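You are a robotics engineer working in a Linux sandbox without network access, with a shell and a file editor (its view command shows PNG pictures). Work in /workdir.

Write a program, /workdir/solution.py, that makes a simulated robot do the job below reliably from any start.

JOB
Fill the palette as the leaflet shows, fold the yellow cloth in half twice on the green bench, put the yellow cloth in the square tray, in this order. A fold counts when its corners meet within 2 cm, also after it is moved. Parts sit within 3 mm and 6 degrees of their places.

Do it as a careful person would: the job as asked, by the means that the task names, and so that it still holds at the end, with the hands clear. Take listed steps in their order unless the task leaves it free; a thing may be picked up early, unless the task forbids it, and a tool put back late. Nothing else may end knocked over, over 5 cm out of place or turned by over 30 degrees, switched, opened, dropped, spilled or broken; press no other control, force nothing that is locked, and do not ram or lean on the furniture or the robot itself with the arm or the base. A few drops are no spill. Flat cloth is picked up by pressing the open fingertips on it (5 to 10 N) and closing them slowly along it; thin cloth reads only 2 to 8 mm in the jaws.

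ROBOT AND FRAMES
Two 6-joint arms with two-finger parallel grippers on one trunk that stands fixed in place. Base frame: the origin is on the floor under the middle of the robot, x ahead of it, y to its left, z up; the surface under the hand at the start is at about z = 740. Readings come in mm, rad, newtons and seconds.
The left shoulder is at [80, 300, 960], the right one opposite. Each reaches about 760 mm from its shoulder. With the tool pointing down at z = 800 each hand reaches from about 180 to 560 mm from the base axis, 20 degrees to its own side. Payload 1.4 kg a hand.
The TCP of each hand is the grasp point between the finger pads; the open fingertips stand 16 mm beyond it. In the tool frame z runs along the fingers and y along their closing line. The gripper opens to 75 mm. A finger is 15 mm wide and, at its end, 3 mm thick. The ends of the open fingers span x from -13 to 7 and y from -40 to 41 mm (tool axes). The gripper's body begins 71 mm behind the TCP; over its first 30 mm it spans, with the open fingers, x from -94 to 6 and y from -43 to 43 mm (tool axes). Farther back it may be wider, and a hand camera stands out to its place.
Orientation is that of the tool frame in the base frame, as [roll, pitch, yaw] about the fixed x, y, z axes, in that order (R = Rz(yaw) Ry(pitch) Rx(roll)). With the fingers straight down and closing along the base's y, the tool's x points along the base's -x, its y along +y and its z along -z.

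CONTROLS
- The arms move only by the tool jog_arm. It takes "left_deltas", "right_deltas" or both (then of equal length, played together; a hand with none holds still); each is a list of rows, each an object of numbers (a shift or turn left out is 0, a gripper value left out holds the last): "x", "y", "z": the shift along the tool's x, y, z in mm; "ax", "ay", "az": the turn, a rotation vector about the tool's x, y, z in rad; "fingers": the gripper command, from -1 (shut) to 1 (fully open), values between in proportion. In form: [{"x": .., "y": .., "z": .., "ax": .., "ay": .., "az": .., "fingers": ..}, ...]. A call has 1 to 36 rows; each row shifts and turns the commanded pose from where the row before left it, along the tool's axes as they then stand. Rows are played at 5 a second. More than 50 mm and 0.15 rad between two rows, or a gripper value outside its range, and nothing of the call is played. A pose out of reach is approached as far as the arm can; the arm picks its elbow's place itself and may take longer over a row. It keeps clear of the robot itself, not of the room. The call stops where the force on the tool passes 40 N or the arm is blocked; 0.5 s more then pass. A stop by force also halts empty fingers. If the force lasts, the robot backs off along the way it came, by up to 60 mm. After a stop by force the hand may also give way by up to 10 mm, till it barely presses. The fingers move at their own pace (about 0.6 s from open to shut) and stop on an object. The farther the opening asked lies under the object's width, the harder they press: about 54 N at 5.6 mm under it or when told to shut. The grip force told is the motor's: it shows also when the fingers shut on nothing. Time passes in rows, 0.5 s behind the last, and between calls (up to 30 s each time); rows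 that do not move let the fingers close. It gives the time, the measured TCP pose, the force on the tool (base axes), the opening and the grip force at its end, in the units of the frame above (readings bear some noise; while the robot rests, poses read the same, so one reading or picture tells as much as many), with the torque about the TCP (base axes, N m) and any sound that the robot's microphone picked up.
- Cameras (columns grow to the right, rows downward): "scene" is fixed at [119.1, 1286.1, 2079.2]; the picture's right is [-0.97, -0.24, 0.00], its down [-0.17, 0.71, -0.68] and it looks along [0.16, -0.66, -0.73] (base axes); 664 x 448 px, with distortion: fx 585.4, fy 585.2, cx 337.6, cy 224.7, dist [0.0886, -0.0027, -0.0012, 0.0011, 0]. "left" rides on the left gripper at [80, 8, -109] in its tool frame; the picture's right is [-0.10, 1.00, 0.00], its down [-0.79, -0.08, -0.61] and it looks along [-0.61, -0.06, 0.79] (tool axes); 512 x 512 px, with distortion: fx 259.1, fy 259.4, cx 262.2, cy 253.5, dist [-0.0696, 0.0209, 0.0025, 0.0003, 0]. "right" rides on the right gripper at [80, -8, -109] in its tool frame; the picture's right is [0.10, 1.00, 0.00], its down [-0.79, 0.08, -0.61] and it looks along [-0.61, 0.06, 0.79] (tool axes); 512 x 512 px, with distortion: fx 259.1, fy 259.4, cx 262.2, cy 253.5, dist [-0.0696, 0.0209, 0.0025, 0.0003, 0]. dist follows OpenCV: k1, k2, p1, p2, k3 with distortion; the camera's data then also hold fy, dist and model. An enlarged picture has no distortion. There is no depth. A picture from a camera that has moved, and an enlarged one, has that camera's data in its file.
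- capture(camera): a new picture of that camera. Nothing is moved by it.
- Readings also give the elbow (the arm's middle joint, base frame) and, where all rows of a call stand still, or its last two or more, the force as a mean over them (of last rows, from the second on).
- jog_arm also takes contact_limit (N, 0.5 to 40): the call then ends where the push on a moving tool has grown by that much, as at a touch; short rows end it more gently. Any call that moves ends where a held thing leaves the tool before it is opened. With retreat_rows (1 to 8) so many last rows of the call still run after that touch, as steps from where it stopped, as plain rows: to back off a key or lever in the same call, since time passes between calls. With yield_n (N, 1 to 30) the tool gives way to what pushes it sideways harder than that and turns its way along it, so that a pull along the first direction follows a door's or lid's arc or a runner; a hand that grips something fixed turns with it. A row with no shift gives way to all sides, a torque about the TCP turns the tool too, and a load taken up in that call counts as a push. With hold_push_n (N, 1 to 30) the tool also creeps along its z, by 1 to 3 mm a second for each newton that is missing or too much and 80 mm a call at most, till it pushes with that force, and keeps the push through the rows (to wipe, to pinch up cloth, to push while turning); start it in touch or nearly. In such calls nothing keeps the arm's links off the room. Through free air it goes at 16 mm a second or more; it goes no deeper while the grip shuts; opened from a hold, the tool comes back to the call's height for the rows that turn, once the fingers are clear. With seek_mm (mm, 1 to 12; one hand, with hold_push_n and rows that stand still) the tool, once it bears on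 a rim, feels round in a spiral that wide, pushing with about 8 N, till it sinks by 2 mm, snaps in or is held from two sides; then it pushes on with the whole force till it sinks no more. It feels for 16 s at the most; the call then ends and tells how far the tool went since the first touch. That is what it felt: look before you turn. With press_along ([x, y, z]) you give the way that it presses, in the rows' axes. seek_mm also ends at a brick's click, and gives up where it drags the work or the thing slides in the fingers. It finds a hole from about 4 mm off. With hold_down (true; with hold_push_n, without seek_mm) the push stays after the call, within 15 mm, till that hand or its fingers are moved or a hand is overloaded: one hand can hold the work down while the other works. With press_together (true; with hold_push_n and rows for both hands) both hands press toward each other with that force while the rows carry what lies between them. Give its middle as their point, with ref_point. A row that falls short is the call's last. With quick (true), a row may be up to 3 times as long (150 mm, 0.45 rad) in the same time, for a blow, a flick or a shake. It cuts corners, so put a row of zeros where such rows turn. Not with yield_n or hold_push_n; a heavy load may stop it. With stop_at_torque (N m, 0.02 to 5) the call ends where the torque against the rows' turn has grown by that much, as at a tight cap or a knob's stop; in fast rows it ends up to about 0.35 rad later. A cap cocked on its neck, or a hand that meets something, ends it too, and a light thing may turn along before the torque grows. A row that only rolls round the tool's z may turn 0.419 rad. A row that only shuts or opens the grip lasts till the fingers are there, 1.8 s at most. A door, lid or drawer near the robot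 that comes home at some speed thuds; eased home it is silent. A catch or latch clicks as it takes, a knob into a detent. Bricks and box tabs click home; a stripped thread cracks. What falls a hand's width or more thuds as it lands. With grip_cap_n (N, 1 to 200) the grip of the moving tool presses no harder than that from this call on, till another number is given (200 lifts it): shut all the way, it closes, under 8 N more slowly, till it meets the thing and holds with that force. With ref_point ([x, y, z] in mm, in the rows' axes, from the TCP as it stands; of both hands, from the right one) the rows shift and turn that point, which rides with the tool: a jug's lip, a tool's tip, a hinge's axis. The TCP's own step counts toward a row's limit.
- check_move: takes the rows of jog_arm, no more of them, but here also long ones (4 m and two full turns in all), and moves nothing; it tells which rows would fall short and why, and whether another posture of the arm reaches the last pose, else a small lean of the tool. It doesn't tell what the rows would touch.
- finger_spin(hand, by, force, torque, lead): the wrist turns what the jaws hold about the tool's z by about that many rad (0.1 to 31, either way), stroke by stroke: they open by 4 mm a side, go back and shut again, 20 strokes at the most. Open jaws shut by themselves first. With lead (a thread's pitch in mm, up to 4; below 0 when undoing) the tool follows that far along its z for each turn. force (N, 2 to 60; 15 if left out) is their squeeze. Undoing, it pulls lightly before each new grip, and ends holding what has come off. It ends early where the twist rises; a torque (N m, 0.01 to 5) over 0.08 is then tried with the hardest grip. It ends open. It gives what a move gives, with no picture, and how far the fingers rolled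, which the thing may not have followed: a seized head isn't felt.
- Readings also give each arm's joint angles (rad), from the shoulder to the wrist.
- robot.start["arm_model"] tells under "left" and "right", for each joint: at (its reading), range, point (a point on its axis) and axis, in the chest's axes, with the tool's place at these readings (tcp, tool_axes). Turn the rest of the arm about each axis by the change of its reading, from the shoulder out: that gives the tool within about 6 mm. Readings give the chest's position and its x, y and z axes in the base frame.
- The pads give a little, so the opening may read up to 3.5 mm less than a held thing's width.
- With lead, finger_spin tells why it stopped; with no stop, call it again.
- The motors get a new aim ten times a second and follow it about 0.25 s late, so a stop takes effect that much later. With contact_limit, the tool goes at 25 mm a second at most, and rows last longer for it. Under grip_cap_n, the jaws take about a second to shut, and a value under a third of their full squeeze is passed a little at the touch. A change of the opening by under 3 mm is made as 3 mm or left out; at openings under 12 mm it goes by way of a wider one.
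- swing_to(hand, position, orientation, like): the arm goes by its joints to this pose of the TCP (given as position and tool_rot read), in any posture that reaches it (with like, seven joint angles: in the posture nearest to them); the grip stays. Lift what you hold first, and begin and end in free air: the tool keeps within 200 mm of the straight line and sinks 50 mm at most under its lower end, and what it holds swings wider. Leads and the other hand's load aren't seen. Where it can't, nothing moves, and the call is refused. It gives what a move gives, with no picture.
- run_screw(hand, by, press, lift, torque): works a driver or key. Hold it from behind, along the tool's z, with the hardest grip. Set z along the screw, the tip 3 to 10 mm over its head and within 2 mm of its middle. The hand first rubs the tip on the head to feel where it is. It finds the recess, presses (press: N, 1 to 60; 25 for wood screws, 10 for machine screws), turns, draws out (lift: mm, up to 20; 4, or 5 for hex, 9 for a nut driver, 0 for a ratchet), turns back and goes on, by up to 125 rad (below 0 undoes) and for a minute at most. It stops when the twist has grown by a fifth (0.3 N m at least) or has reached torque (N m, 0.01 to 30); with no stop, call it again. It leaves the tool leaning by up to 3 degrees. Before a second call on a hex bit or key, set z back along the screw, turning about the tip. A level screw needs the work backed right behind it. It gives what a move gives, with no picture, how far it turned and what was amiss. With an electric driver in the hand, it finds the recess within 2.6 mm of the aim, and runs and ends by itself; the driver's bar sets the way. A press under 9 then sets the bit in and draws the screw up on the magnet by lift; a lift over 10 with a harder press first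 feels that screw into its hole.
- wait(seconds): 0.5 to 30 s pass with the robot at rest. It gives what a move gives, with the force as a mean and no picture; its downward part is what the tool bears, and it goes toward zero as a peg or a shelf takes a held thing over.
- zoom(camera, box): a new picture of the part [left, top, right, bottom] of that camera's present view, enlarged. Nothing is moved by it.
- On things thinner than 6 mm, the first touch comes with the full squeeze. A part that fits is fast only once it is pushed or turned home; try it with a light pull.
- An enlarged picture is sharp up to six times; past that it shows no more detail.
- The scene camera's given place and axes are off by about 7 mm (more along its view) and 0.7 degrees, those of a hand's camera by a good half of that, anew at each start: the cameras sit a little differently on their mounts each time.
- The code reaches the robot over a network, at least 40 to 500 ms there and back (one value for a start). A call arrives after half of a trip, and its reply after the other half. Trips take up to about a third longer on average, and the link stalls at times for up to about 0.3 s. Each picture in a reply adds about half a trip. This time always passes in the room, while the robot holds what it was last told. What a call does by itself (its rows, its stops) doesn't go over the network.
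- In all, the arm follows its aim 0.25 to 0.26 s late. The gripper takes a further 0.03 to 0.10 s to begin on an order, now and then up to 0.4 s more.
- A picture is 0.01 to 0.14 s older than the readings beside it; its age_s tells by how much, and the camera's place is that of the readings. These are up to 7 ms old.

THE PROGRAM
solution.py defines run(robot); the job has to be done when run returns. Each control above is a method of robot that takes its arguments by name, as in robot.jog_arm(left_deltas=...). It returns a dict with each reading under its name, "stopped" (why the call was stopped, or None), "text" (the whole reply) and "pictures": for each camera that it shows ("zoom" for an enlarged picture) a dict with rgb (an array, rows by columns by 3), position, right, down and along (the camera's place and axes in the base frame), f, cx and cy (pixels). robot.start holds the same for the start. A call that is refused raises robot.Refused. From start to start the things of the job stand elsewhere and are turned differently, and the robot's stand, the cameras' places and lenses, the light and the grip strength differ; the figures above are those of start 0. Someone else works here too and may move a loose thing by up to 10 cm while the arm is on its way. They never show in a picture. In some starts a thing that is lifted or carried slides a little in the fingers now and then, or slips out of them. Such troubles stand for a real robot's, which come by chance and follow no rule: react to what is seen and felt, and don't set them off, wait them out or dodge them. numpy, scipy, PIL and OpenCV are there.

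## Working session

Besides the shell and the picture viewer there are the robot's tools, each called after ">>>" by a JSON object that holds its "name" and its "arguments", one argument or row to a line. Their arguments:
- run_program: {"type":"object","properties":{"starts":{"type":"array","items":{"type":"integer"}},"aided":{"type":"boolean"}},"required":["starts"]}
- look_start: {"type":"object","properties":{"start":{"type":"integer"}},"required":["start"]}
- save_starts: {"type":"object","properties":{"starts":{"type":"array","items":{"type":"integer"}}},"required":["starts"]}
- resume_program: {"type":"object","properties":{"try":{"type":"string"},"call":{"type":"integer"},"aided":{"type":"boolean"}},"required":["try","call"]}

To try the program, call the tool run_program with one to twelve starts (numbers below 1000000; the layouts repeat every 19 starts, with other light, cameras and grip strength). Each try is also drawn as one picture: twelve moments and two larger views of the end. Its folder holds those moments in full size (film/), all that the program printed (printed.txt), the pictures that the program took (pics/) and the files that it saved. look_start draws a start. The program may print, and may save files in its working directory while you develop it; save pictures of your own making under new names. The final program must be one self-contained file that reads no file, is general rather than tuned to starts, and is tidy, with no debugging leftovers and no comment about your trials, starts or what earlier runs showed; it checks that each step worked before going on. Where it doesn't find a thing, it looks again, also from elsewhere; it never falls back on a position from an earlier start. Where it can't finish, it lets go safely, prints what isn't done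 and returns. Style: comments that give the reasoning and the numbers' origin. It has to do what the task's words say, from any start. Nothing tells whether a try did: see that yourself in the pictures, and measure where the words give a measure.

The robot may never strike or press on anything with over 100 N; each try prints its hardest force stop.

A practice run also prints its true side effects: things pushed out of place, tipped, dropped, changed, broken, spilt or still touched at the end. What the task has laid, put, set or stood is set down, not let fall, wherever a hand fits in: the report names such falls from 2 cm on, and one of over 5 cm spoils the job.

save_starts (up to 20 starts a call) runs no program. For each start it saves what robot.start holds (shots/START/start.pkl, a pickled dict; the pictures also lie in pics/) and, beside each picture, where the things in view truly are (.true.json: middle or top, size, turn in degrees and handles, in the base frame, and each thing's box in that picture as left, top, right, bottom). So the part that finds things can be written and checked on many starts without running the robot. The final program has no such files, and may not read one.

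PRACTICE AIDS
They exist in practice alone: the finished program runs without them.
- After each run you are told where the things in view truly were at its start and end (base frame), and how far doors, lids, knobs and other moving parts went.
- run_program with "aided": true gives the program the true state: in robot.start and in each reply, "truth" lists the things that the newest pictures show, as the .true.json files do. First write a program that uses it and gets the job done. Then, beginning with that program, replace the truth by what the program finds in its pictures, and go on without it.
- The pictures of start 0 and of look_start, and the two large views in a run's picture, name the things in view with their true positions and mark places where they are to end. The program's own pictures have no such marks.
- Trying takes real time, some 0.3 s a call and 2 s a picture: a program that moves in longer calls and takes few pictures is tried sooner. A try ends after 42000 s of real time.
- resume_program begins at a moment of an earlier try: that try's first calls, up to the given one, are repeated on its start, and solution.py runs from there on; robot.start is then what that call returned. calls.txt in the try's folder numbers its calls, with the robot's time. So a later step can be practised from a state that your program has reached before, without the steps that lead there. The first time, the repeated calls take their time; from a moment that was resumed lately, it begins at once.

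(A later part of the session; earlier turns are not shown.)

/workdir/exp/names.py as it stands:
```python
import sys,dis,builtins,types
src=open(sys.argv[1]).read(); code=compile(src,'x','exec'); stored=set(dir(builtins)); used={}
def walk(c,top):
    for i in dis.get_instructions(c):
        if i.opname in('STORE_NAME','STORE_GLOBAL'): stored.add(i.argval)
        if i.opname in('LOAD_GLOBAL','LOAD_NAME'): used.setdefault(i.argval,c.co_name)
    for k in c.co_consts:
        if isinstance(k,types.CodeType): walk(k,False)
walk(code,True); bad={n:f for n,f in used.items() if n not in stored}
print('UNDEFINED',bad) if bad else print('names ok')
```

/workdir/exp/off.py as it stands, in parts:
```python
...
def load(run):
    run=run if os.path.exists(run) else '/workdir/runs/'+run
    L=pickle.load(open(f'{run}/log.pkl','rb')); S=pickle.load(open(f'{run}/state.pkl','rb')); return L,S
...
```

View /workdir/v/a.png

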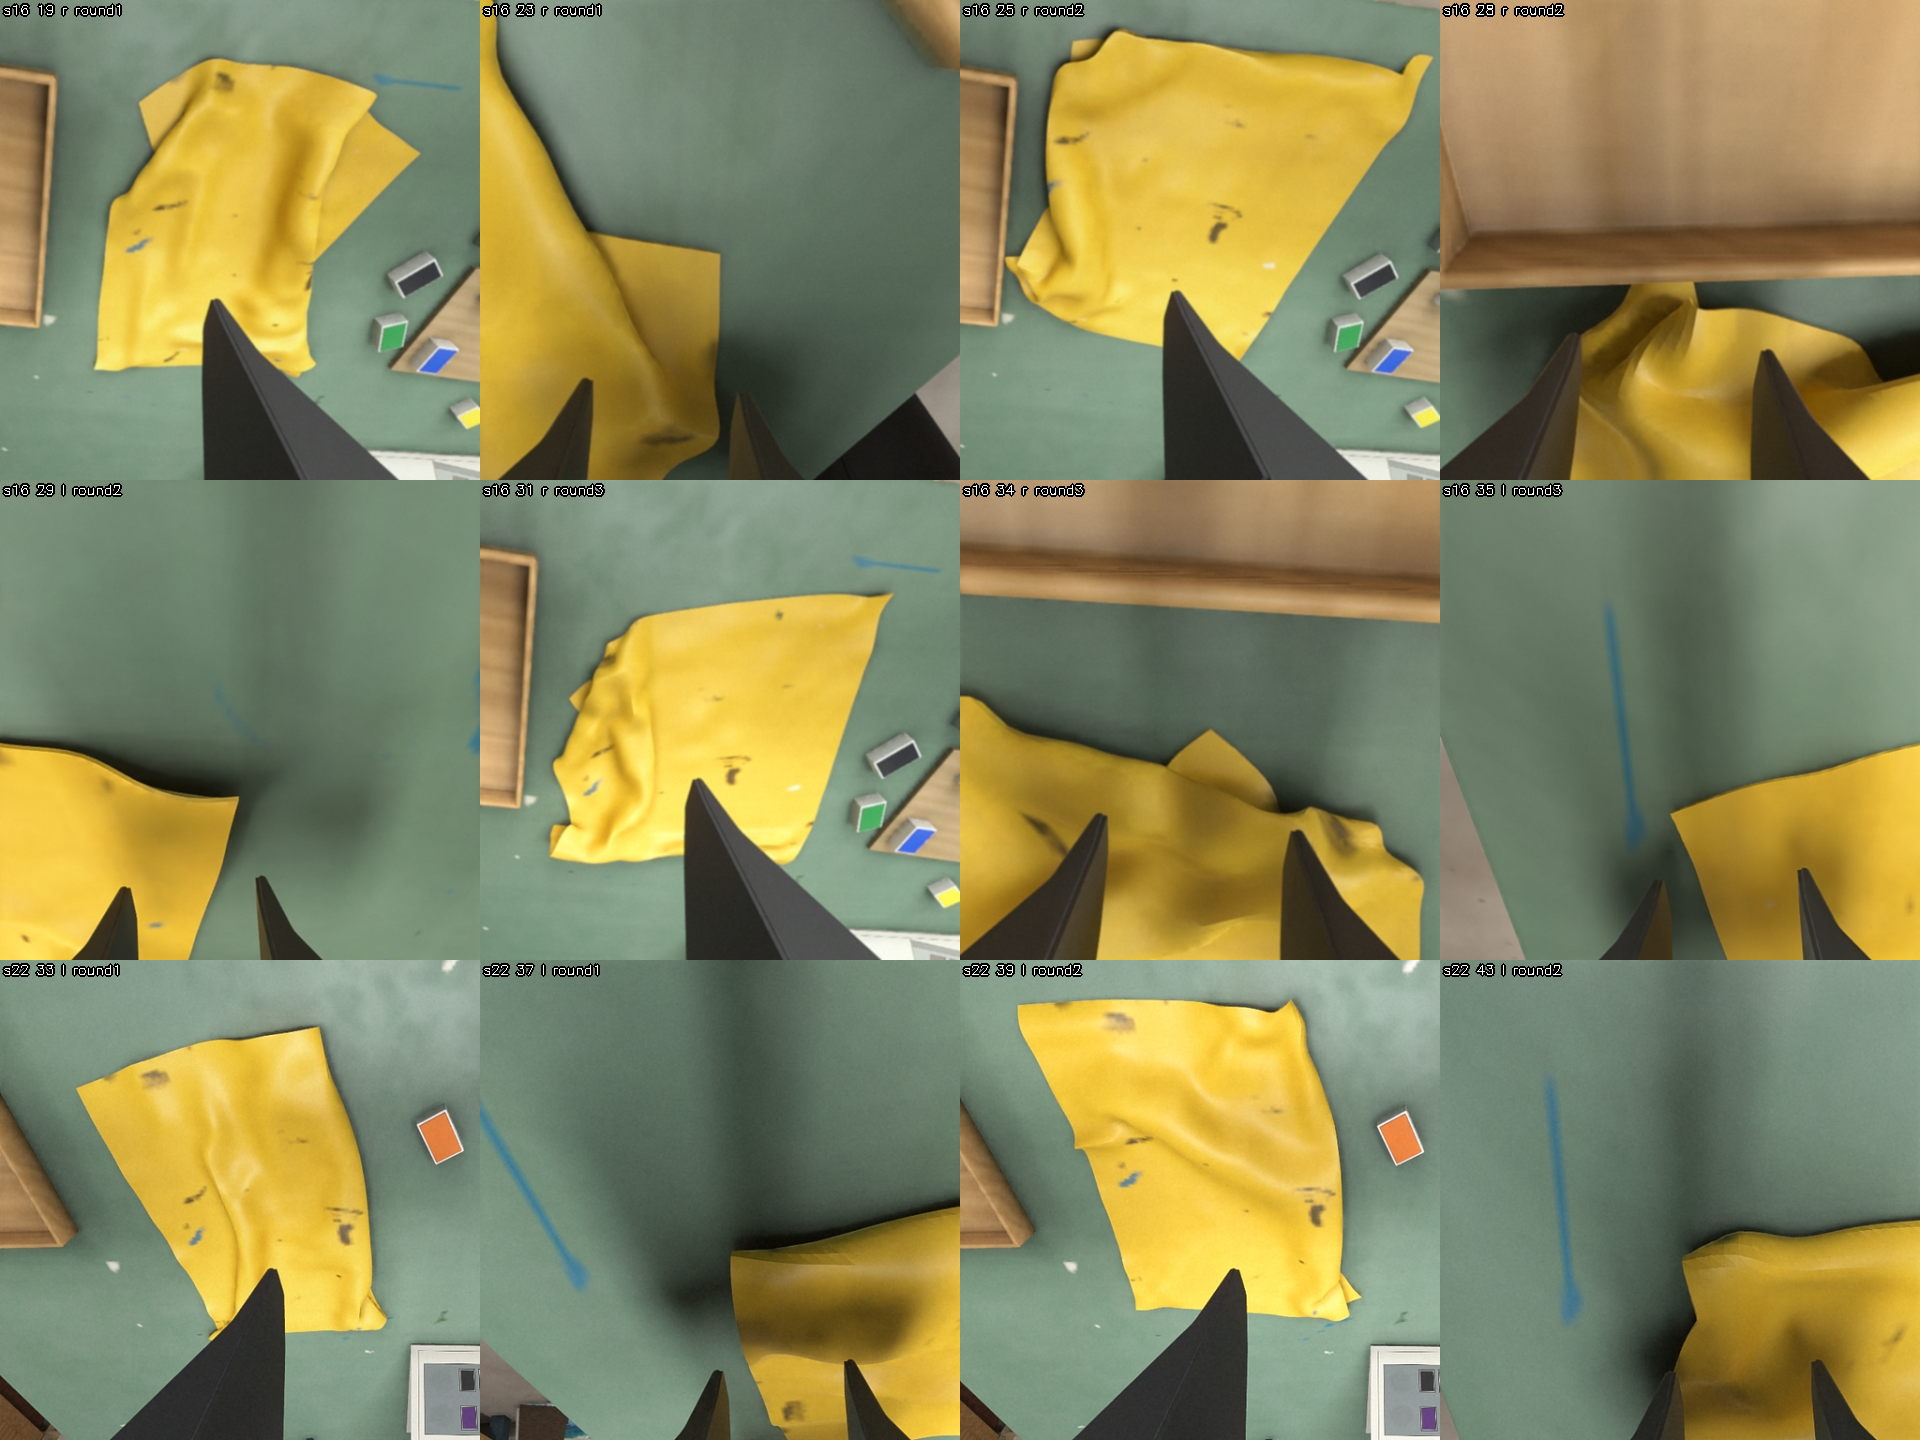

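```bash
cd /workdir; python3 - <<'E'
import pickle,numpy as np
L=pickle.load(open('exp/lay.pkl','rb'))
print(type(L)); 
for k in sorted(L)[:19] if isinstance(L,dict) else range(19):
    T=L[k]
    c=T['yellow cloth']; 
    pans=[(n.split()[0],np.round(t['centre'][:2]).astype(int).tolist()) for n,t in T.items() if 'paint' in n and t['centre'][1]<c['centre'][1]+200]
    print(k,np.round(c['centre'][:2]),np.array(c['own_corners'])[2:].astype(int).tolist(),'pal',np.round(T['china palette']['centre'][:2]),pans)
E
```

```text
<class 'dict'>
0 [393.  13.] [[456, -59, 741], [457, 156, 741]] pal [254. 324.] [('orange', [309, 170]), ('blue', [463, 200]), ('black', [366, 158])]
1 [409.  96.] [[441, 2, 741], [482, 211, 775]] pal [305. 370.] [('orange', [430, 285]), ('blue', [493, 197]), ('black', [384, 206])]
2 [431.  45.] [[477, -25, 741], [461, 190, 741]] pal [308. 375.] [('orange', [397, 215]), ('blue', [472, 226]), ('black', [314, 205])]
3 [451. 120.] [[492, 32, 741], [565, 212, 741]] pal [309. 356.] [('orange', [378, 204]), ('blue', [539, 290])]
4 [333. -68.] [[362, -157, 741], [400, 37, 742]] pal [256. 243.] [('red', [449, 107]), ('black', [384, 113])]
5 [342. 103.] [[386, 19, 741], [416, 233, 741]] pal [253. 338.] [('yellow', [462, 268]), ('orange', [346, 264]), ('blue', [434, 193])]
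6 [404.  81.] [[444, -7, 741], [530, 174, 741]] pal [308. 319.] [('orange', [419, 216]), ('blue', [560, 216])]
7 [395.  17.] [[427, -63, 742], [515, 122, 741]] pal [255. 320.] [('orange', [317, 171]), ('red', [441, 168]), ('black', [384, 149])]
8 [355. -61.] [[399, -145, 741], [397, 47, 770]] pal [255. 270.] [('yellow', [446, 102]), ('orange', [346, 114]), ('red', [503, 118])]
9 [432.  95.] [[474, 13, 741], [548, 186, 743]] pal [354. 339.] [('orange', [433, 200]), ('blue', [550, 285]), ('green', [502, 204])]
10 [508.  -8.] [[539, -84, 741], [587, 113, 741]] pal [360. 318.] [('orange', [447, 168]), ('blue', [591, 165]), ('green', [516, 146])]
11 [393.  42.] [[454, -37, 741], [414, 174, 741]] pal [255. 320.] [('orange', [349, 150]), ('blue', [451, 150])]
12 [399. -57.] [[434, -146, 741], [507, 41, 742]] pal [255. 270.] [('orange', [328, 104]), ('green', [416, 96]), ('black', [265, 123])]
13 [414. 134.] [[440, 40, 741], [502, 245, 741]] pal [255. 420.] [('orange', [370, 258]), ('blue', [437, 274]), ('black', [306, 261])]
14 [472. 133.] [[540, 74, 741], [497, 280, 742]] pal [305. 358.] [('orange', [409, 321]), ('black', [434, 251])]
15 [345.  78.] [[414, 2, 741], [381, 234, 748]] pal [254. 374.] [('orange', [352, 209])]
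16 [425. -11.] [[465, -92, 741], [516, 102, 744]] pal [355. 309.] [('green', [520, 179]), ('black', [448, 165])]
17 [447.  95.] [[498, 16, 741], [501, 206, 755]] pal [309. 359.] [('orange', [412, 269]), ('blue', [514, 245])]
18 [439.  12.] [[504, -55, 741], [457, 156, 754]] pal [355. 256.] [('blue', [580, 169]), ('green', [498, 151])]
```

```bash
cd /workdir
python3 - <<'E'
import pickle,numpy as np
L=pickle.load(open('exp/lay.pkl','rb'))
print(list(L[0].keys()))
for k in range(19):
    T=L[k]; print(k,[(n,np.round(t['centre'][:2]).astype(int).tolist(),np.round(t.get('size',[0])).astype(int).tolist()) for n,t in T.items() if not any(w in n for w in ('paint','palette','yellow')) and t['centre'][1]<100])
E
cat exp/t4.py exp/fake.py; grep -n "def hand_is_clear" -A12 src/*.py; grep -n "def parked" -A5 src/*.py
```

```text
['china palette', 'yellow paint pan', 'orange paint pan', 'red paint pan', 'purple paint pan', 'blue paint pan', 'green paint pan', 'brown paint pan', 'black paint pan', 'yellow cloth', 'green bench', 'square tray', 'pan board']
"kinematic dry run of the cloth stage on logged scenes: t4.py RUN:START ..."
import sys,os,re; sys.path.insert(0,'/workdir/exp'); from fake import *
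for arg in sys.argv[1:]:
    run_,n=arg.split(':'); n=int(n)
    os.makedirs(f'/tmp/f/099_start{n}',exist_ok=True); os.chdir(f'/tmp/f/099_start{n}'); os.system('rm -f *')
    G={}; exec(compile(open('/workdir/solution.py').read(),'solution.py','exec'),G); globals().update({k:v for k,v in G.items() if k not in('G','n')})
    fk=Fake(n,G); rig,pal=setup(fk); fk.rig=rig; LIMIT[:]=[1e5,100,1e5]; Lf,R=rig.arms
    L=pickle.load(open(f'/workdir/runs/{run_}_start{n}/log.pkl','rb'))
    def mk(l):
        a=getattr(rig,l['cam']); r,w=a.read,a.width; a.read=l['read']; a.width=l['width']; v=View(l['pic'],a); a.read,a.width=r,w; return v
    txt=open(f'/workdir/runs/{run_}_start{n}/notes.txt').read(); ns=list(map(int,re.findall(r' log (\d+) t',txt))); TRUTH.update(L[ns[0]-1]['truth'])
    F=Folder(rig,pal); F.bench=Bench([mk(l) for l in L[ns[0]-10:ns[0]-4]],pal); F.tray=find_tray(F.bench.views)
    F.place=np.array([max(F.bench.near+35,285)+SIDE/2,float(re.findall(r'room \[ *\S+ +(\S+)',txt)[-1][:5].rstrip(']')),740.]); print(n,F.place,F.tray[:3,3],round(F.bench.near),end='')
    F.cloth=Cloth([mk(l) for l in L[ns[0]-4:ns[0]]])
    def attempt(name,f):
        t=fk.t
        try: f(); print('  ',name,'ok',round(fk.t-t),end='')
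        except Exception as e:
            print('\n  ',name,repr(e),[(x.name,x.lineno) for x in traceback.extract_tb(e.__traceback__)][2:])
    def true(C): TRUTH['yellow cloth']=dict(TRUTH['yellow cloth'],own_corners=np.array(C).tolist())
    fk.poly=np.array([at_height(p,740) for p in F.cloth.grid.place(max(cv2.findContours(F.cloth.mask.astype('u1'),0,2)[0],key=len)[:,0])])
    holds,way=F.pairs()[0]; g=F.grips_for(holds); print('  ',way,g and [round(yaw_of(T)/DEG) for T in g.values()],end='')
    mv=Hold.moved_by; Hold.moved_by=lambda s,v:np.zeros(3)
    attempt('take',lambda:F.take(g,holds)); attempt('lay',lambda:F.lay_out(F.hang(330,120),1))
    attempt('back',lambda:F.lay_out(F.hang(530,130),-1)); attempt('down',lambda:(F.hang(330,120),F.put_down()))
    sq=lambda m,hx,hy,a=0:np.array([m+rot_z(a)@[x*hx,y*hy,0] for x,y in ((-1,-1),(1,-1),(1,1),(-1,1))])
    fk.poly=sq(F.place-[15,0,0],152,152,.1); true(fk.poly[[3,0,1,2]]+[[0,0,0],[0,0,0],[0,0,9],[0,0,9]]); G['outermost']=lambda v,p,*a:p
    def f1():
        F.cloth=see_cloth(rig,F.place); F.cloth.corner_near=lambda p,w:TrueCorner(p,F.place); h=F.near_edge(); F.take(F.grips_for(h),h); F.fold_once()
    attempt('fold1',f1)
    fk.poly=sq(F.place-[80,0,0],76,152); true(fk.poly[[3,0,0,3]]); fk.shut=4; G['DEV_GOAL2']=lambda F,w:F.place+[-60,-110,17]
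    attempt('fold2',lambda:(see(F,F.place-[70,0,0]),F.fold_again()))
    fk.poly=sq(F.place+[-60,-55,0],76,76); fk.shut=7
    for how in ('edge','near','corner'): attempt(how,lambda:(see(F,F.place+[-70,-50,0]),F.put_in_tray(how)))
    print()
"kinematic stand-in for the robot, with a drawn flat cloth; catches crashes and reach problems offline"
import sys,os,pickle,numpy as np,cv2
from scipy.spatial.transform import Rotation
class Refused(Exception): pass
class Fake:
    Refused=Refused
    def __init__(s,n,G):
        s.G=G; s.start=pickle.load(open(f'/workdir/shots/{n}/start.pkl','rb')); s.t=0; s.T={}; s.w={}; s.mount={}; s.poly=None; s.shut=2.0; s.rig=None
        for a in ('left','right'):
            s.T[a]=G['pose'](s.start[a+'_position'],Rotation.from_euler('xyz',s.start[a+'_tool_rot']).as_matrix()); s.w[a]=75.
            s.mount[a]=G['inverse'](s.T[a])@G['camera_pose'](s.start['pictures'][a])
    def reply(s):
        r=dict(time=s.t,stopped=None,text='',pictures={})
        for a in s.T:
            r[a+'_position']=s.T[a][:3,3].round(1).tolist(); r[a+'_tool_rot']=Rotation.from_matrix(s.T[a][:3,:3]).as_euler('xyz').tolist(); r[a+'_gripper_width']=s.w[a]; r[a+'_ft_force']=[0,0,0]
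        return r
    def wait(s,seconds): s.t+=seconds; return s.reply()
    def jog_arm(s,left_deltas=None,right_deltas=None,**k):
        G=s.G
        if left_deltas and right_deltas: assert len(left_deltas)==len(right_deltas)
        for a,rows in (('left',left_deltas),('right',right_deltas)):
            for r in rows or []:
                p=[r.get(c,0) for c in 'xyz']; v=[r.get('a'+c,0) for c in 'xyz']; q=3 if k.get('quick') else 1; assert np.linalg.norm(p)<=50*q and np.linalg.norm(v)<=.15*q
                s.T[a]=s.T[a]@G['pose'](p,G['rot'](v))
                if 'fingers' in r: s.w[a]=max(s.shut,(r['fingers']+1)/2*75)
        s.t+=0.2*len(left_deltas or right_deltas)+.9; return s.reply()
    def capture(s,camera):
        G=s.G; p=dict(s.start['pictures'][camera]); 
        if camera!='scene':
            C=s.T[camera]@s.mount[camera]; p.update(position=C[:3,3],right=C[:3,0],down=C[:3,1],along=C[:3,2])
            arm=getattr(s.rig,camera); img=np.zeros((512,512,3),'u1'); img[:]=np.array([130,150,125])/arm.white_balance
            if s.poly is not None:
                P=np.vstack([np.linspace(a,b,30) for a,b in zip(s.poly,np.roll(s.poly,-1,0))]); loc=G['apply'](G['inverse'](arm.true_of(s.T[camera])@arm.mount),P)
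                cv2.fillPoly(img,[arm.lens.pixels(loc).clip(-3000,3000).round().astype('i4')],[int(x) for x in (np.array([220,180,40])/arm.white_balance).clip(0,255)])
            p['rgb']=img
        s.t+=.3; return dict(pictures={camera:p},stopped=None,text='')
    def zoom(s,camera,box):
        p=s.capture(camera)['pictures'][camera]; return dict(pictures={'zoom':p},stopped=None,text='')
src/30_calib.py:106:def hand_is_clear(arm, T, floor, margin=0.08, opening=JAW):
src/30_calib.py-107-    """Whether the arm reaches T with all of the hand above `floor` and clear of the robot's chest plate."""
src/30_calib.py-108-    hand = hand_points(opening)
src/30_calib.py-109-    x, _, z = apply(T, hand).T
src/30_calib.py-110-    # The plate reaches to x = 130. Below z = 850 the robot keeps its hands, as it reads them, beyond x = 159.
src/30_calib.py-111-    if z.min() < floor or np.any((z < 1100) & (x < 140)) or arm.slack(T) < margin:
src/30_calib.py-112-        return False
src/30_calib.py-113-    return not np.any((z < 850) & (apply(arm.read_of(T), hand)[:, 0] < 162))
src/30_calib.py-114-
src/30_calib.py-115-
src/30_calib.py-116-def camera_on(arm, R, target, distance, ray=(0.0, -0.42)):
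src/30_calib.py-117-    """The TCP pose, turned as R, whose camera has `target` at that distance along a ray (x, y at depth 1)."""
src/30_calib.py-118-    return pose(target - R @ apply(arm.mount, unit([*ray, 1]) * distance), R)
src/30_calib.py:195:def parked(arm):
src/30_calib.py-196-    """A pose out to the arm's own side, where it is in no picture's and no move's way."""
src/30_calib.py-197-    return pose([230, arm.side * 520, 1000], hand_down(arm.side * 0.6))
src/30_calib.py-198-
src/30_calib.py-199-
src/30_calib.py-200-def first_sighting(rig):Traceback (most recent call last):
  File "<stdin>", line 5, in <module>
KeyError: 'centre'
```

```bash
cd /workdir && wc -l src/*.py exp/*.py && cat mk.sh && cat src/10_base.py
```

```text
   353 src/10_base.py
   163 src/20_view.py
   246 src/30_calib.py
   191 src/35_bench.py
   225 src/40_pans.py
   317 src/45_fill.py
    50 src/50_tray.py
   182 src/60_clothsee.py
   358 src/70_fold.py
    16 exp/an1.py
    10 exp/an10.py
    16 exp/an11.py
    15 exp/an12.py
     9 exp/an13.py
    17 exp/an14.py
    24 exp/an15.py
    29 exp/an2.py
    25 exp/an20.py
    10 exp/an21.py
     9 exp/an22.py
    12 exp/an23.py
    16 exp/an3.py
    20 exp/an4.py
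    18 exp/an5.py
    12 exp/an6.py
    21 exp/an7.py
    22 exp/an8.py
    21 exp/an9.py
    80 exp/base.py
    28 exp/cl.py
    13 exp/corners.py
    79 exp/dev.py
    19 exp/e1.py
     8 exp/e10.py
    20 exp/e11.py
    57 exp/e12.py
    33 exp/e13.py
    53 exp/e14.py
    63 exp/e15.py
    41 exp/e16.py
    23 exp/e2.py
    33 exp/e3.py
    36 exp/e4.py
    26 exp/e5.py
    32 exp/e6.py
    15 exp/e7.py
    36 exp/e8.py
    24 exp/e9.py
    38 exp/fake.py
     9 exp/lay.py
    20 exp/lay2.py
    10 exp/names.py
    16 exp/off.py
    25 exp/p3.py
    22 exp/pal_geo.py
    26 exp/pans_dev.py
    18 exp/pp.py
    25 exp/rounds.py
    14 exp/sheet.py
    10 exp/show.py
    13 exp/t1.py
    20 exp/t2.py
    31 exp/t3.py
    35 exp/t4.py
    13 exp/tips0.py
    22 exp/tips1.py
    66 exp/vis.py
  3559 total
#!/bin/sh
# dev build: sources + dev helpers + experiment
cd /workdir; cat src/[1-8]*.py exp/dev.py exp/cl.py "$@" > solution.py; python3 exp/names.py solution.py
import cv2
import numpy as np
from scipy import ndimage
from scipy.optimize import least_squares
from scipy.spatial.transform import Rotation

# Lengths are in mm and angles in rad. A pose is a 4 x 4 matrix in the base frame.
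DEG = np.pi / 180
UP = np.array([0.0, 0.0, 1.0])
BENCH = 740.0  # height of the bench top; the calibration takes it as its datum


class GiveUp(Exception):
    """A step can't be done."""


class Disturbed(Exception):
    """A move didn't run as planned; the step has to look again and start over."""


# ------------------------------------------------------------------ geometry

def rot_x(a):
    c, s = np.cos(a), np.sin(a)
    return np.array([[1, 0, 0], [0, c, -s], [0, s, c]])


def rot_y(a):
    c, s = np.cos(a), np.sin(a)
    return np.array([[c, 0, s], [0, 1, 0], [-s, 0, c]])


def rot_z(a):
    c, s = np.cos(a), np.sin(a)
    return np.array([[c, -s, 0], [s, c, 0], [0, 0, 1]])


def rot(vector):
    return cv2.Rodrigues(np.array(vector, float))[0]


def rot_vector(R):
    return Rotation.from_matrix(R).as_rotvec()


def pose(p=(0, 0, 0), R=np.eye(3)):
    T = np.eye(4)
    T[:3, :3], T[:3, 3] = R, p
    return T


def inverse(T):
    return pose(-T[:3, :3].T @ T[:3, 3], T[:3, :3].T)


def apply(T, points):
    return np.asarray(points, float) @ T[:3, :3].T + T[:3, 3]


def shifted(T, by):
    return pose(T[:3, 3] + by, T[:3, :3])


def norm(v):
    return np.linalg.norm(v, axis=-1)


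def unit(v):
    v = np.asarray(v, float)
    return v / np.maximum(norm(v), 1e-9)[..., None]


def heading(v):
    return np.arctan2(v[1], v[0])


def level(angle):
    """The level unit vector with that heading."""
    return np.array([np.cos(angle), np.sin(angle), 0.0])


def wrap(angle):
    return (angle + np.pi) % (2 * np.pi) - np.pi


def at_height(xy, z):
    return np.array([xy[0], xy[1], z], float)


def hand_down(yaw, lean=0.0, toward=None):
    """Fingers down with the camera looking along `yaw`, then leant so that they point `toward` a heading."""
    toward = yaw if toward is None else toward
    return rot_z(toward) @ rot_y(-lean) @ rot_z(yaw - toward) @ rot_y(np.pi)


# ------------------------------------------------------------------ the arms

# Link lengths of robot.start["arm_model"], brought to zero angles. Joints: base yaw, three
# parallel pitches, wrist yaw, roll. The left arm is the mirror image of the right one.
UPPER_ARM, FOREARM, WRIST, SHOULDER_OUT = 264.0, np.array([-60.0, 0, 245.0]), 74.0, 20.0
WRIST_TO_TCP = np.array([44.0, 0, 166.3])
# The joints' ranges. The arm is straight at an elbow angle of 0.24 rad; near that it jitters and may flip.
JOINT_LOW = np.array([-2.5, -1.53, 0.45, -1.53, -1.53, -2.05])
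JOINT_HIGH = np.array([2.5, 2.05, 3.05, 1.53, 1.53, 2.05])
ROW_MM, ROW_RAD, CALL_ROWS = 45.0, 0.135, 36  # just inside the limits of jog_arm
ROW_JOINT = 0.16  # what a joint follows in one row without falling behind
JAW = 75.0
# What the calibration expects of an arm (see Arm.set_errors), and the spread about it.
USUAL_ERRORS = np.r_[np.zeros(6), np.array([0.3, 0.1, 0.9]) * DEG, np.zeros(9)]
ERROR_SPREAD = np.r_[np.array([0.7, 0.6, 0.6, 2.0, 2.0, 3.0, 0.3, 0.3, 0.3]) * DEG,
                     np.full(3, 4.0), np.full(3, 0.4 * DEG), np.full(3, 4.0)]


def hand_points(opening):
    """Outermost points of a hand (tool axes): four of the fingertips, then finger roots, camera and wrist motors."""
    tip, root = opening / 2 + 2.5, max(43, opening / 2 + 30)
    return np.array([[x, side * y, z] for x, y, z in
                     [(6, tip, 16), (-4, tip, 16), (10, root, -68), (-94, root, -68), (98, 22, -95), (98, 22, -130),
                      (-95, 45, -170), (5, 45, -170), (-95, 45, -280), (5, 45, -280)] for side in (-1, 1)], float)


class Arm:
    """Kinematics of one arm, and the map between the poses that are read and the true ones."""

    def __init__(self, name, start):
        self.name = name
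        self.side = 1 if name == "left" else -1
        self.base = np.array([60.0, 300.0 * self.side, 960.0])
        self.update(start)
        self.aim = self.read                # the commanded pose, in the terms of the readings
        self.opening = self.width           # the commanded opening
        self.given_mount = inverse(self.read) @ camera_pose(start["pictures"][name])
        self.white_balance = np.ones(3, np.float32)
        self.set_errors(USUAL_ERRORS)
        self.lens = View(start["pictures"][name], self)

    def update(self, reply):
        turn = Rotation.from_euler("xyz", reply[self.name + "_tool_rot"]).as_matrix()
        self.read = pose(reply[self.name + "_position"], turn)
        self.width = reply[self.name + "_gripper_width"]
        self.force = np.array(reply[self.name + "_ft_force"])

    def set_errors(self, errors):
        """Six joint zero errors, three sags, the camera's shift and turn, and the TCP's error amid its work space."""
        self.errors = errors
        middle = self.joints(pose(self.base + [330, 0, -160], hand_down(0)))
        self.offset = errors[15:18] + (self.forward(middle) - self.forward(middle + self.bend(middle)))[:3, 3]
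        self.mount = pose(self.given_mount[:3, 3] + errors[9:12], rot(errors[12:15]) @ self.given_mount[:3, :3])

    def bend(self, q):
        """How far the links stand from their motors: a zero error, and a sag that grows with the lever."""
        upper, fore, hand = np.sin(q[1]), np.sin(q[1] + q[2] - 0.24), np.sin(q[1] + q[2] + q[3])
        levers = [0, upper + 0.6 * fore + 0.2 * hand - 0.8, fore + 0.3 * hand - 0.9, hand, 0, 0]
        return self.errors[:6] + np.r_[0, self.errors[6:9], 0, 0] * levers

    def forward(self, q):
        pitch = np.cumsum(q[1:4])
        wrist = (rot_y(pitch[0]) @ UP * UPPER_ARM + rot_y(pitch[1]) @ FOREARM
                 + rot_y(pitch[2]) @ UP * WRIST + [SHOULDER_OUT, 0, 0])
        R = rot_z(q[0]) @ rot_y(pitch[2]) @ rot_x(q[4]) @ rot_z(q[5])
        return pose(self.base + rot_z(q[0]) @ wrist + R @ WRIST_TO_TCP, R)

    def joints(self, T):
        """The elbow-up joint angles of a pose; too far away, they are those of the straight arm."""
        wrist = T[:3, 3] - T[:3, :3] @ WRIST_TO_TCP - self.base
        yaw = heading(wrist)
        M = rot_z(-yaw) @ T[:3, :3]
        pitch = np.arctan2(M[0, 2], M[2, 2]) % (2 * np.pi)
        out = norm(wrist[:2]) - SHOULDER_OUT - WRIST * np.sin(pitch)
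        up = wrist[2] - WRIST * np.cos(pitch)
        fore = norm(FOREARM)
        bow = np.arccos(np.clip((out ** 2 + up ** 2 - UPPER_ARM ** 2 - fore ** 2) / (2 * UPPER_ARM * fore), -1, 1))
        shoulder = np.arctan2(out, up) - np.arctan2(fore * np.sin(bow), UPPER_ARM + fore * np.cos(bow))
        elbow = bow + np.arctan2(-FOREARM[0], FOREARM[2])
        return np.array([yaw, shoulder, elbow, pitch - shoulder - elbow,
                         -np.arcsin(np.clip(M[1, 2], -1, 1)), np.arctan2(M[1, 0], M[1, 1])])

    def true_of(self, read):
        q = self.joints(read)
        return shifted(self.forward(q + self.bend(q)), self.offset)

    def motors_for(self, T):
        q = self.joints(shifted(T, -self.offset))
        return q - self.bend(q - self.bend(q))

    def read_of(self, T):
        return self.forward(self.motors_for(T))

    def slack(self, T):
        """How far (rad) the nearest joint is from its end at a true pose; below 0 it is out of reach."""
        q = self.joints(shifted(T, -self.offset))
        both = np.array([q, q - self.bend(q)])  # the links have their stops, the motors their ranges
        # Near the straight arm, the elbow turns about three times as fast as the other joints.
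        return min((both - JOINT_LOW).min(), (JOINT_HIGH - both).min(), (q[2] - JOINT_LOW[2]) / 3)

    def within_reach(self, T):
        """A waypoint in free air, or the nearest that the joints allow."""
        if self.slack(T) > 0.02:
            return T
        q = np.clip(self.joints(shifted(T, -self.offset)), JOINT_LOW + 0.12, JOINT_HIGH - 0.12)
        return shifted(self.forward(q), self.offset)

    @property
    def pose(self):
        return self.true_of(self.read)

    @property
    def goal(self):
        """The true pose that the present command stands for."""
        return self.true_of(self.aim)

    def between(self, start, q_end, share):
        """A straight line for the TCP, with the turn of a move by joints, which never winds the wrist up."""
        q_start = self.joints(start)
        by_joints = self.forward(q_start + share * (q_end - q_start))
        straight = pose((1 - share) * start[:3, 3] + share * self.forward(q_end)[:3, 3], by_joints[:3, :3])
        for part in np.linspace(1, 0, 11):
            T = shifted(by_joints, part * (straight[:3, 3] - by_joints[:3, 3]))
            q = self.joints(T)
            if np.all(q > JOINT_LOW) and np.all(q < JOINT_HIGH):
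                break
        return T


class Rig:
    """The robot: moves in true poses, and pictures with true camera poses."""

    def __init__(self, robot):
        self.robot = robot
        self.left, self.right = Arm("left", robot.start), Arm("right", robot.start)
        self.arms = (self.left, self.right)
        self.moved = False

    def other(self, arm):
        return self.right if arm is self.left else self.left

    def take(self, reply):
        for arm in self.arms:
            arm.update(reply)
        return reply

    def wait(self, seconds=0.5):
        self.take(self.robot.wait(seconds=seconds))

    def rest(self):
        """Waits till the hands stand still. Once they were seen to swing, one calm reading may be chance."""
        needed = int(self.moved)
        for _ in range(12):
            if needed == 0:
                break
            before = [arm.read for arm in self.arms]
            self.wait()
            gone = max(norm(arm.read[:3, 3] - T[:3, 3]) for arm, T in zip(self.arms, before))
            needed = needed - 1 if gone < 0.5 else 1 + (gone > 1.5)
        self.moved = False

    def send(self, rows, **options):
        """Plays rows ({arm: list}); gives why they were stopped, or None."""
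        self.moved = True
        for first in range(0, len(next(iter(rows.values()))), CALL_ROWS):
            deltas = {arm.name + "_deltas": part[first:first + CALL_ROWS] for arm, part in rows.items()}
            reply = self.take(self.robot.jog_arm(**deltas, **options))
            if reply["stopped"] or "out of reach" in reply["text"]:
                return reply["stopped"] or "the hand fell short"
        return None

    def play(self, paths, step=ROW_MM, opening=None, loaded=False, **options):
        """Moves the arms together through true poses ({arm: [poses]}), `step` mm a row at most.

        `loaded` tells that the hands are meant to end held back by something.
        """
        aims = {arm: [arm.aim] for arm in paths}
        for ends in zip(*paths.values()):
            if any(arm.slack(T) < 0 for arm, T in zip(paths, ends)):
                raise Disturbed("a pose is out of reach")
            goals = [arm.motors_for(T) for arm, T in zip(paths, ends)]
            count = 1
            while True:
                legs = [[aims[arm][-1]] + [arm.between(aims[arm][-1], q, (i + 1) / count) for i in range(count)]
                        for arm, q in zip(paths, goals)]
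                steps = [inverse(a) @ b for leg in legs for a, b in zip(leg, leg[1:])]
                turns = [np.abs(np.diff([arm.joints(T) for T in leg], axis=0)).max() for arm, leg in zip(paths, legs)]
                excess = max(max(norm(d[:3, 3]) / step, norm(rot_vector(d[:3, :3])) / ROW_RAD) for d in steps)
                excess = max(excess, min(max(turns) / ROW_JOINT, 30 / count)) / (3 if options.get("quick") else 1)
                if excess <= 1:
                    break
                count = int(np.ceil(count * excess))
            for arm, leg in zip(paths, legs):
                aims[arm] += leg[1:]
        rows = {}
        for arm, chain in aims.items():
            if opening is not None:
                arm.opening = opening
            steps = [inverse(a) @ b for a, b in zip(chain, chain[1:])]
            rows[arm] = [dict(zip(("x", "y", "z", "ax", "ay", "az", "fingers"),
                                  map(float, [*d[:3, 3], *rot_vector(d[:3, :3]), finger_command(arm.opening)])))
                         for d in steps]
        stopped = self.send(rows, **options)
        for arm, chain in aims.items():
            # The robot doesn't tell its command, and shifts it at stops and after pressing. In free
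            # air the tool rests within 5 mm of it, so the readings draw the belief back.
            miss = inverse(chain[-1]) @ arm.read
            share = 1.0 if stopped else 0.0 if loaded else 1.0 if norm(miss[:3, 3]) > 7 else 0.4
            arm.aim = chain[-1] @ pose(share * miss[:3, 3], rot(share * rot_vector(miss[:3, :3])))
        return stopped

    def move_both(self, paths, **options):
        stopped = self.play(paths, **options)
        if stopped:
            raise Disturbed(stopped)

    def move(self, arm, *path, **options):
        self.move_both({arm: list(path)}, **options)

    def settle(self, goals, within=1.5, tries=4):
        """Takes out what the joints' friction leaves between the hands and their poses ({arm: pose})."""
        for _ in range(tries):
            off = {arm: [T] for arm, T in goals.items() if norm(T[:3, 3] - arm.pose[:3, 3]) > within}
            if not off:
                return
            for arm in off:
                arm.aim = arm.read
            self.move_both(off)

    def fingers(self, arms, opening, rows=1, **options):
        """Brings the jaws to an opening, evenly over so many rows."""
        steps = {arm: [{"fingers": finger_command(w)} for w in np.linspace(arm.opening, opening, rows + 1)[1:]] for arm in arms}
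        for arm in arms:
            arm.opening = opening
        return self.send(steps, **options)

    def look(self, arm, point=None, span=None):
        """A picture of a hand's camera; with a point, enlarged so that it is `span` mm wide there."""
        self.rest()  # a picture is older than the pose that comes with it
        if point is None:
            picture = self.robot.capture(camera=arm.name)["pictures"][arm.name]
        else:
            local = apply(inverse(arm.pose @ arm.mount), point)
            half = np.clip(span / 2 * arm.lens.focal[0] / norm(local), 43, 255)
            middle = np.clip(arm.lens.pixels(local), half, 512 - half)
            box = [int(v) for v in (*(middle - half), *(middle + half))]
            picture = self.robot.zoom(camera=arm.name, box=box)["pictures"]["zoom"]
        arm.read = camera_pose(picture) @ inverse(arm.given_mount)
        return View(picture, arm)


def finger_command(opening):
    return float(np.clip(2 * opening / JAW - 1, -1, 1))


def camera_pose(picture):
    axes = np.column_stack([picture["right"], picture["down"], picture["along"]])
    return pose(picture["position"], Rotation.from_matrix(axes).as_matrix())
```

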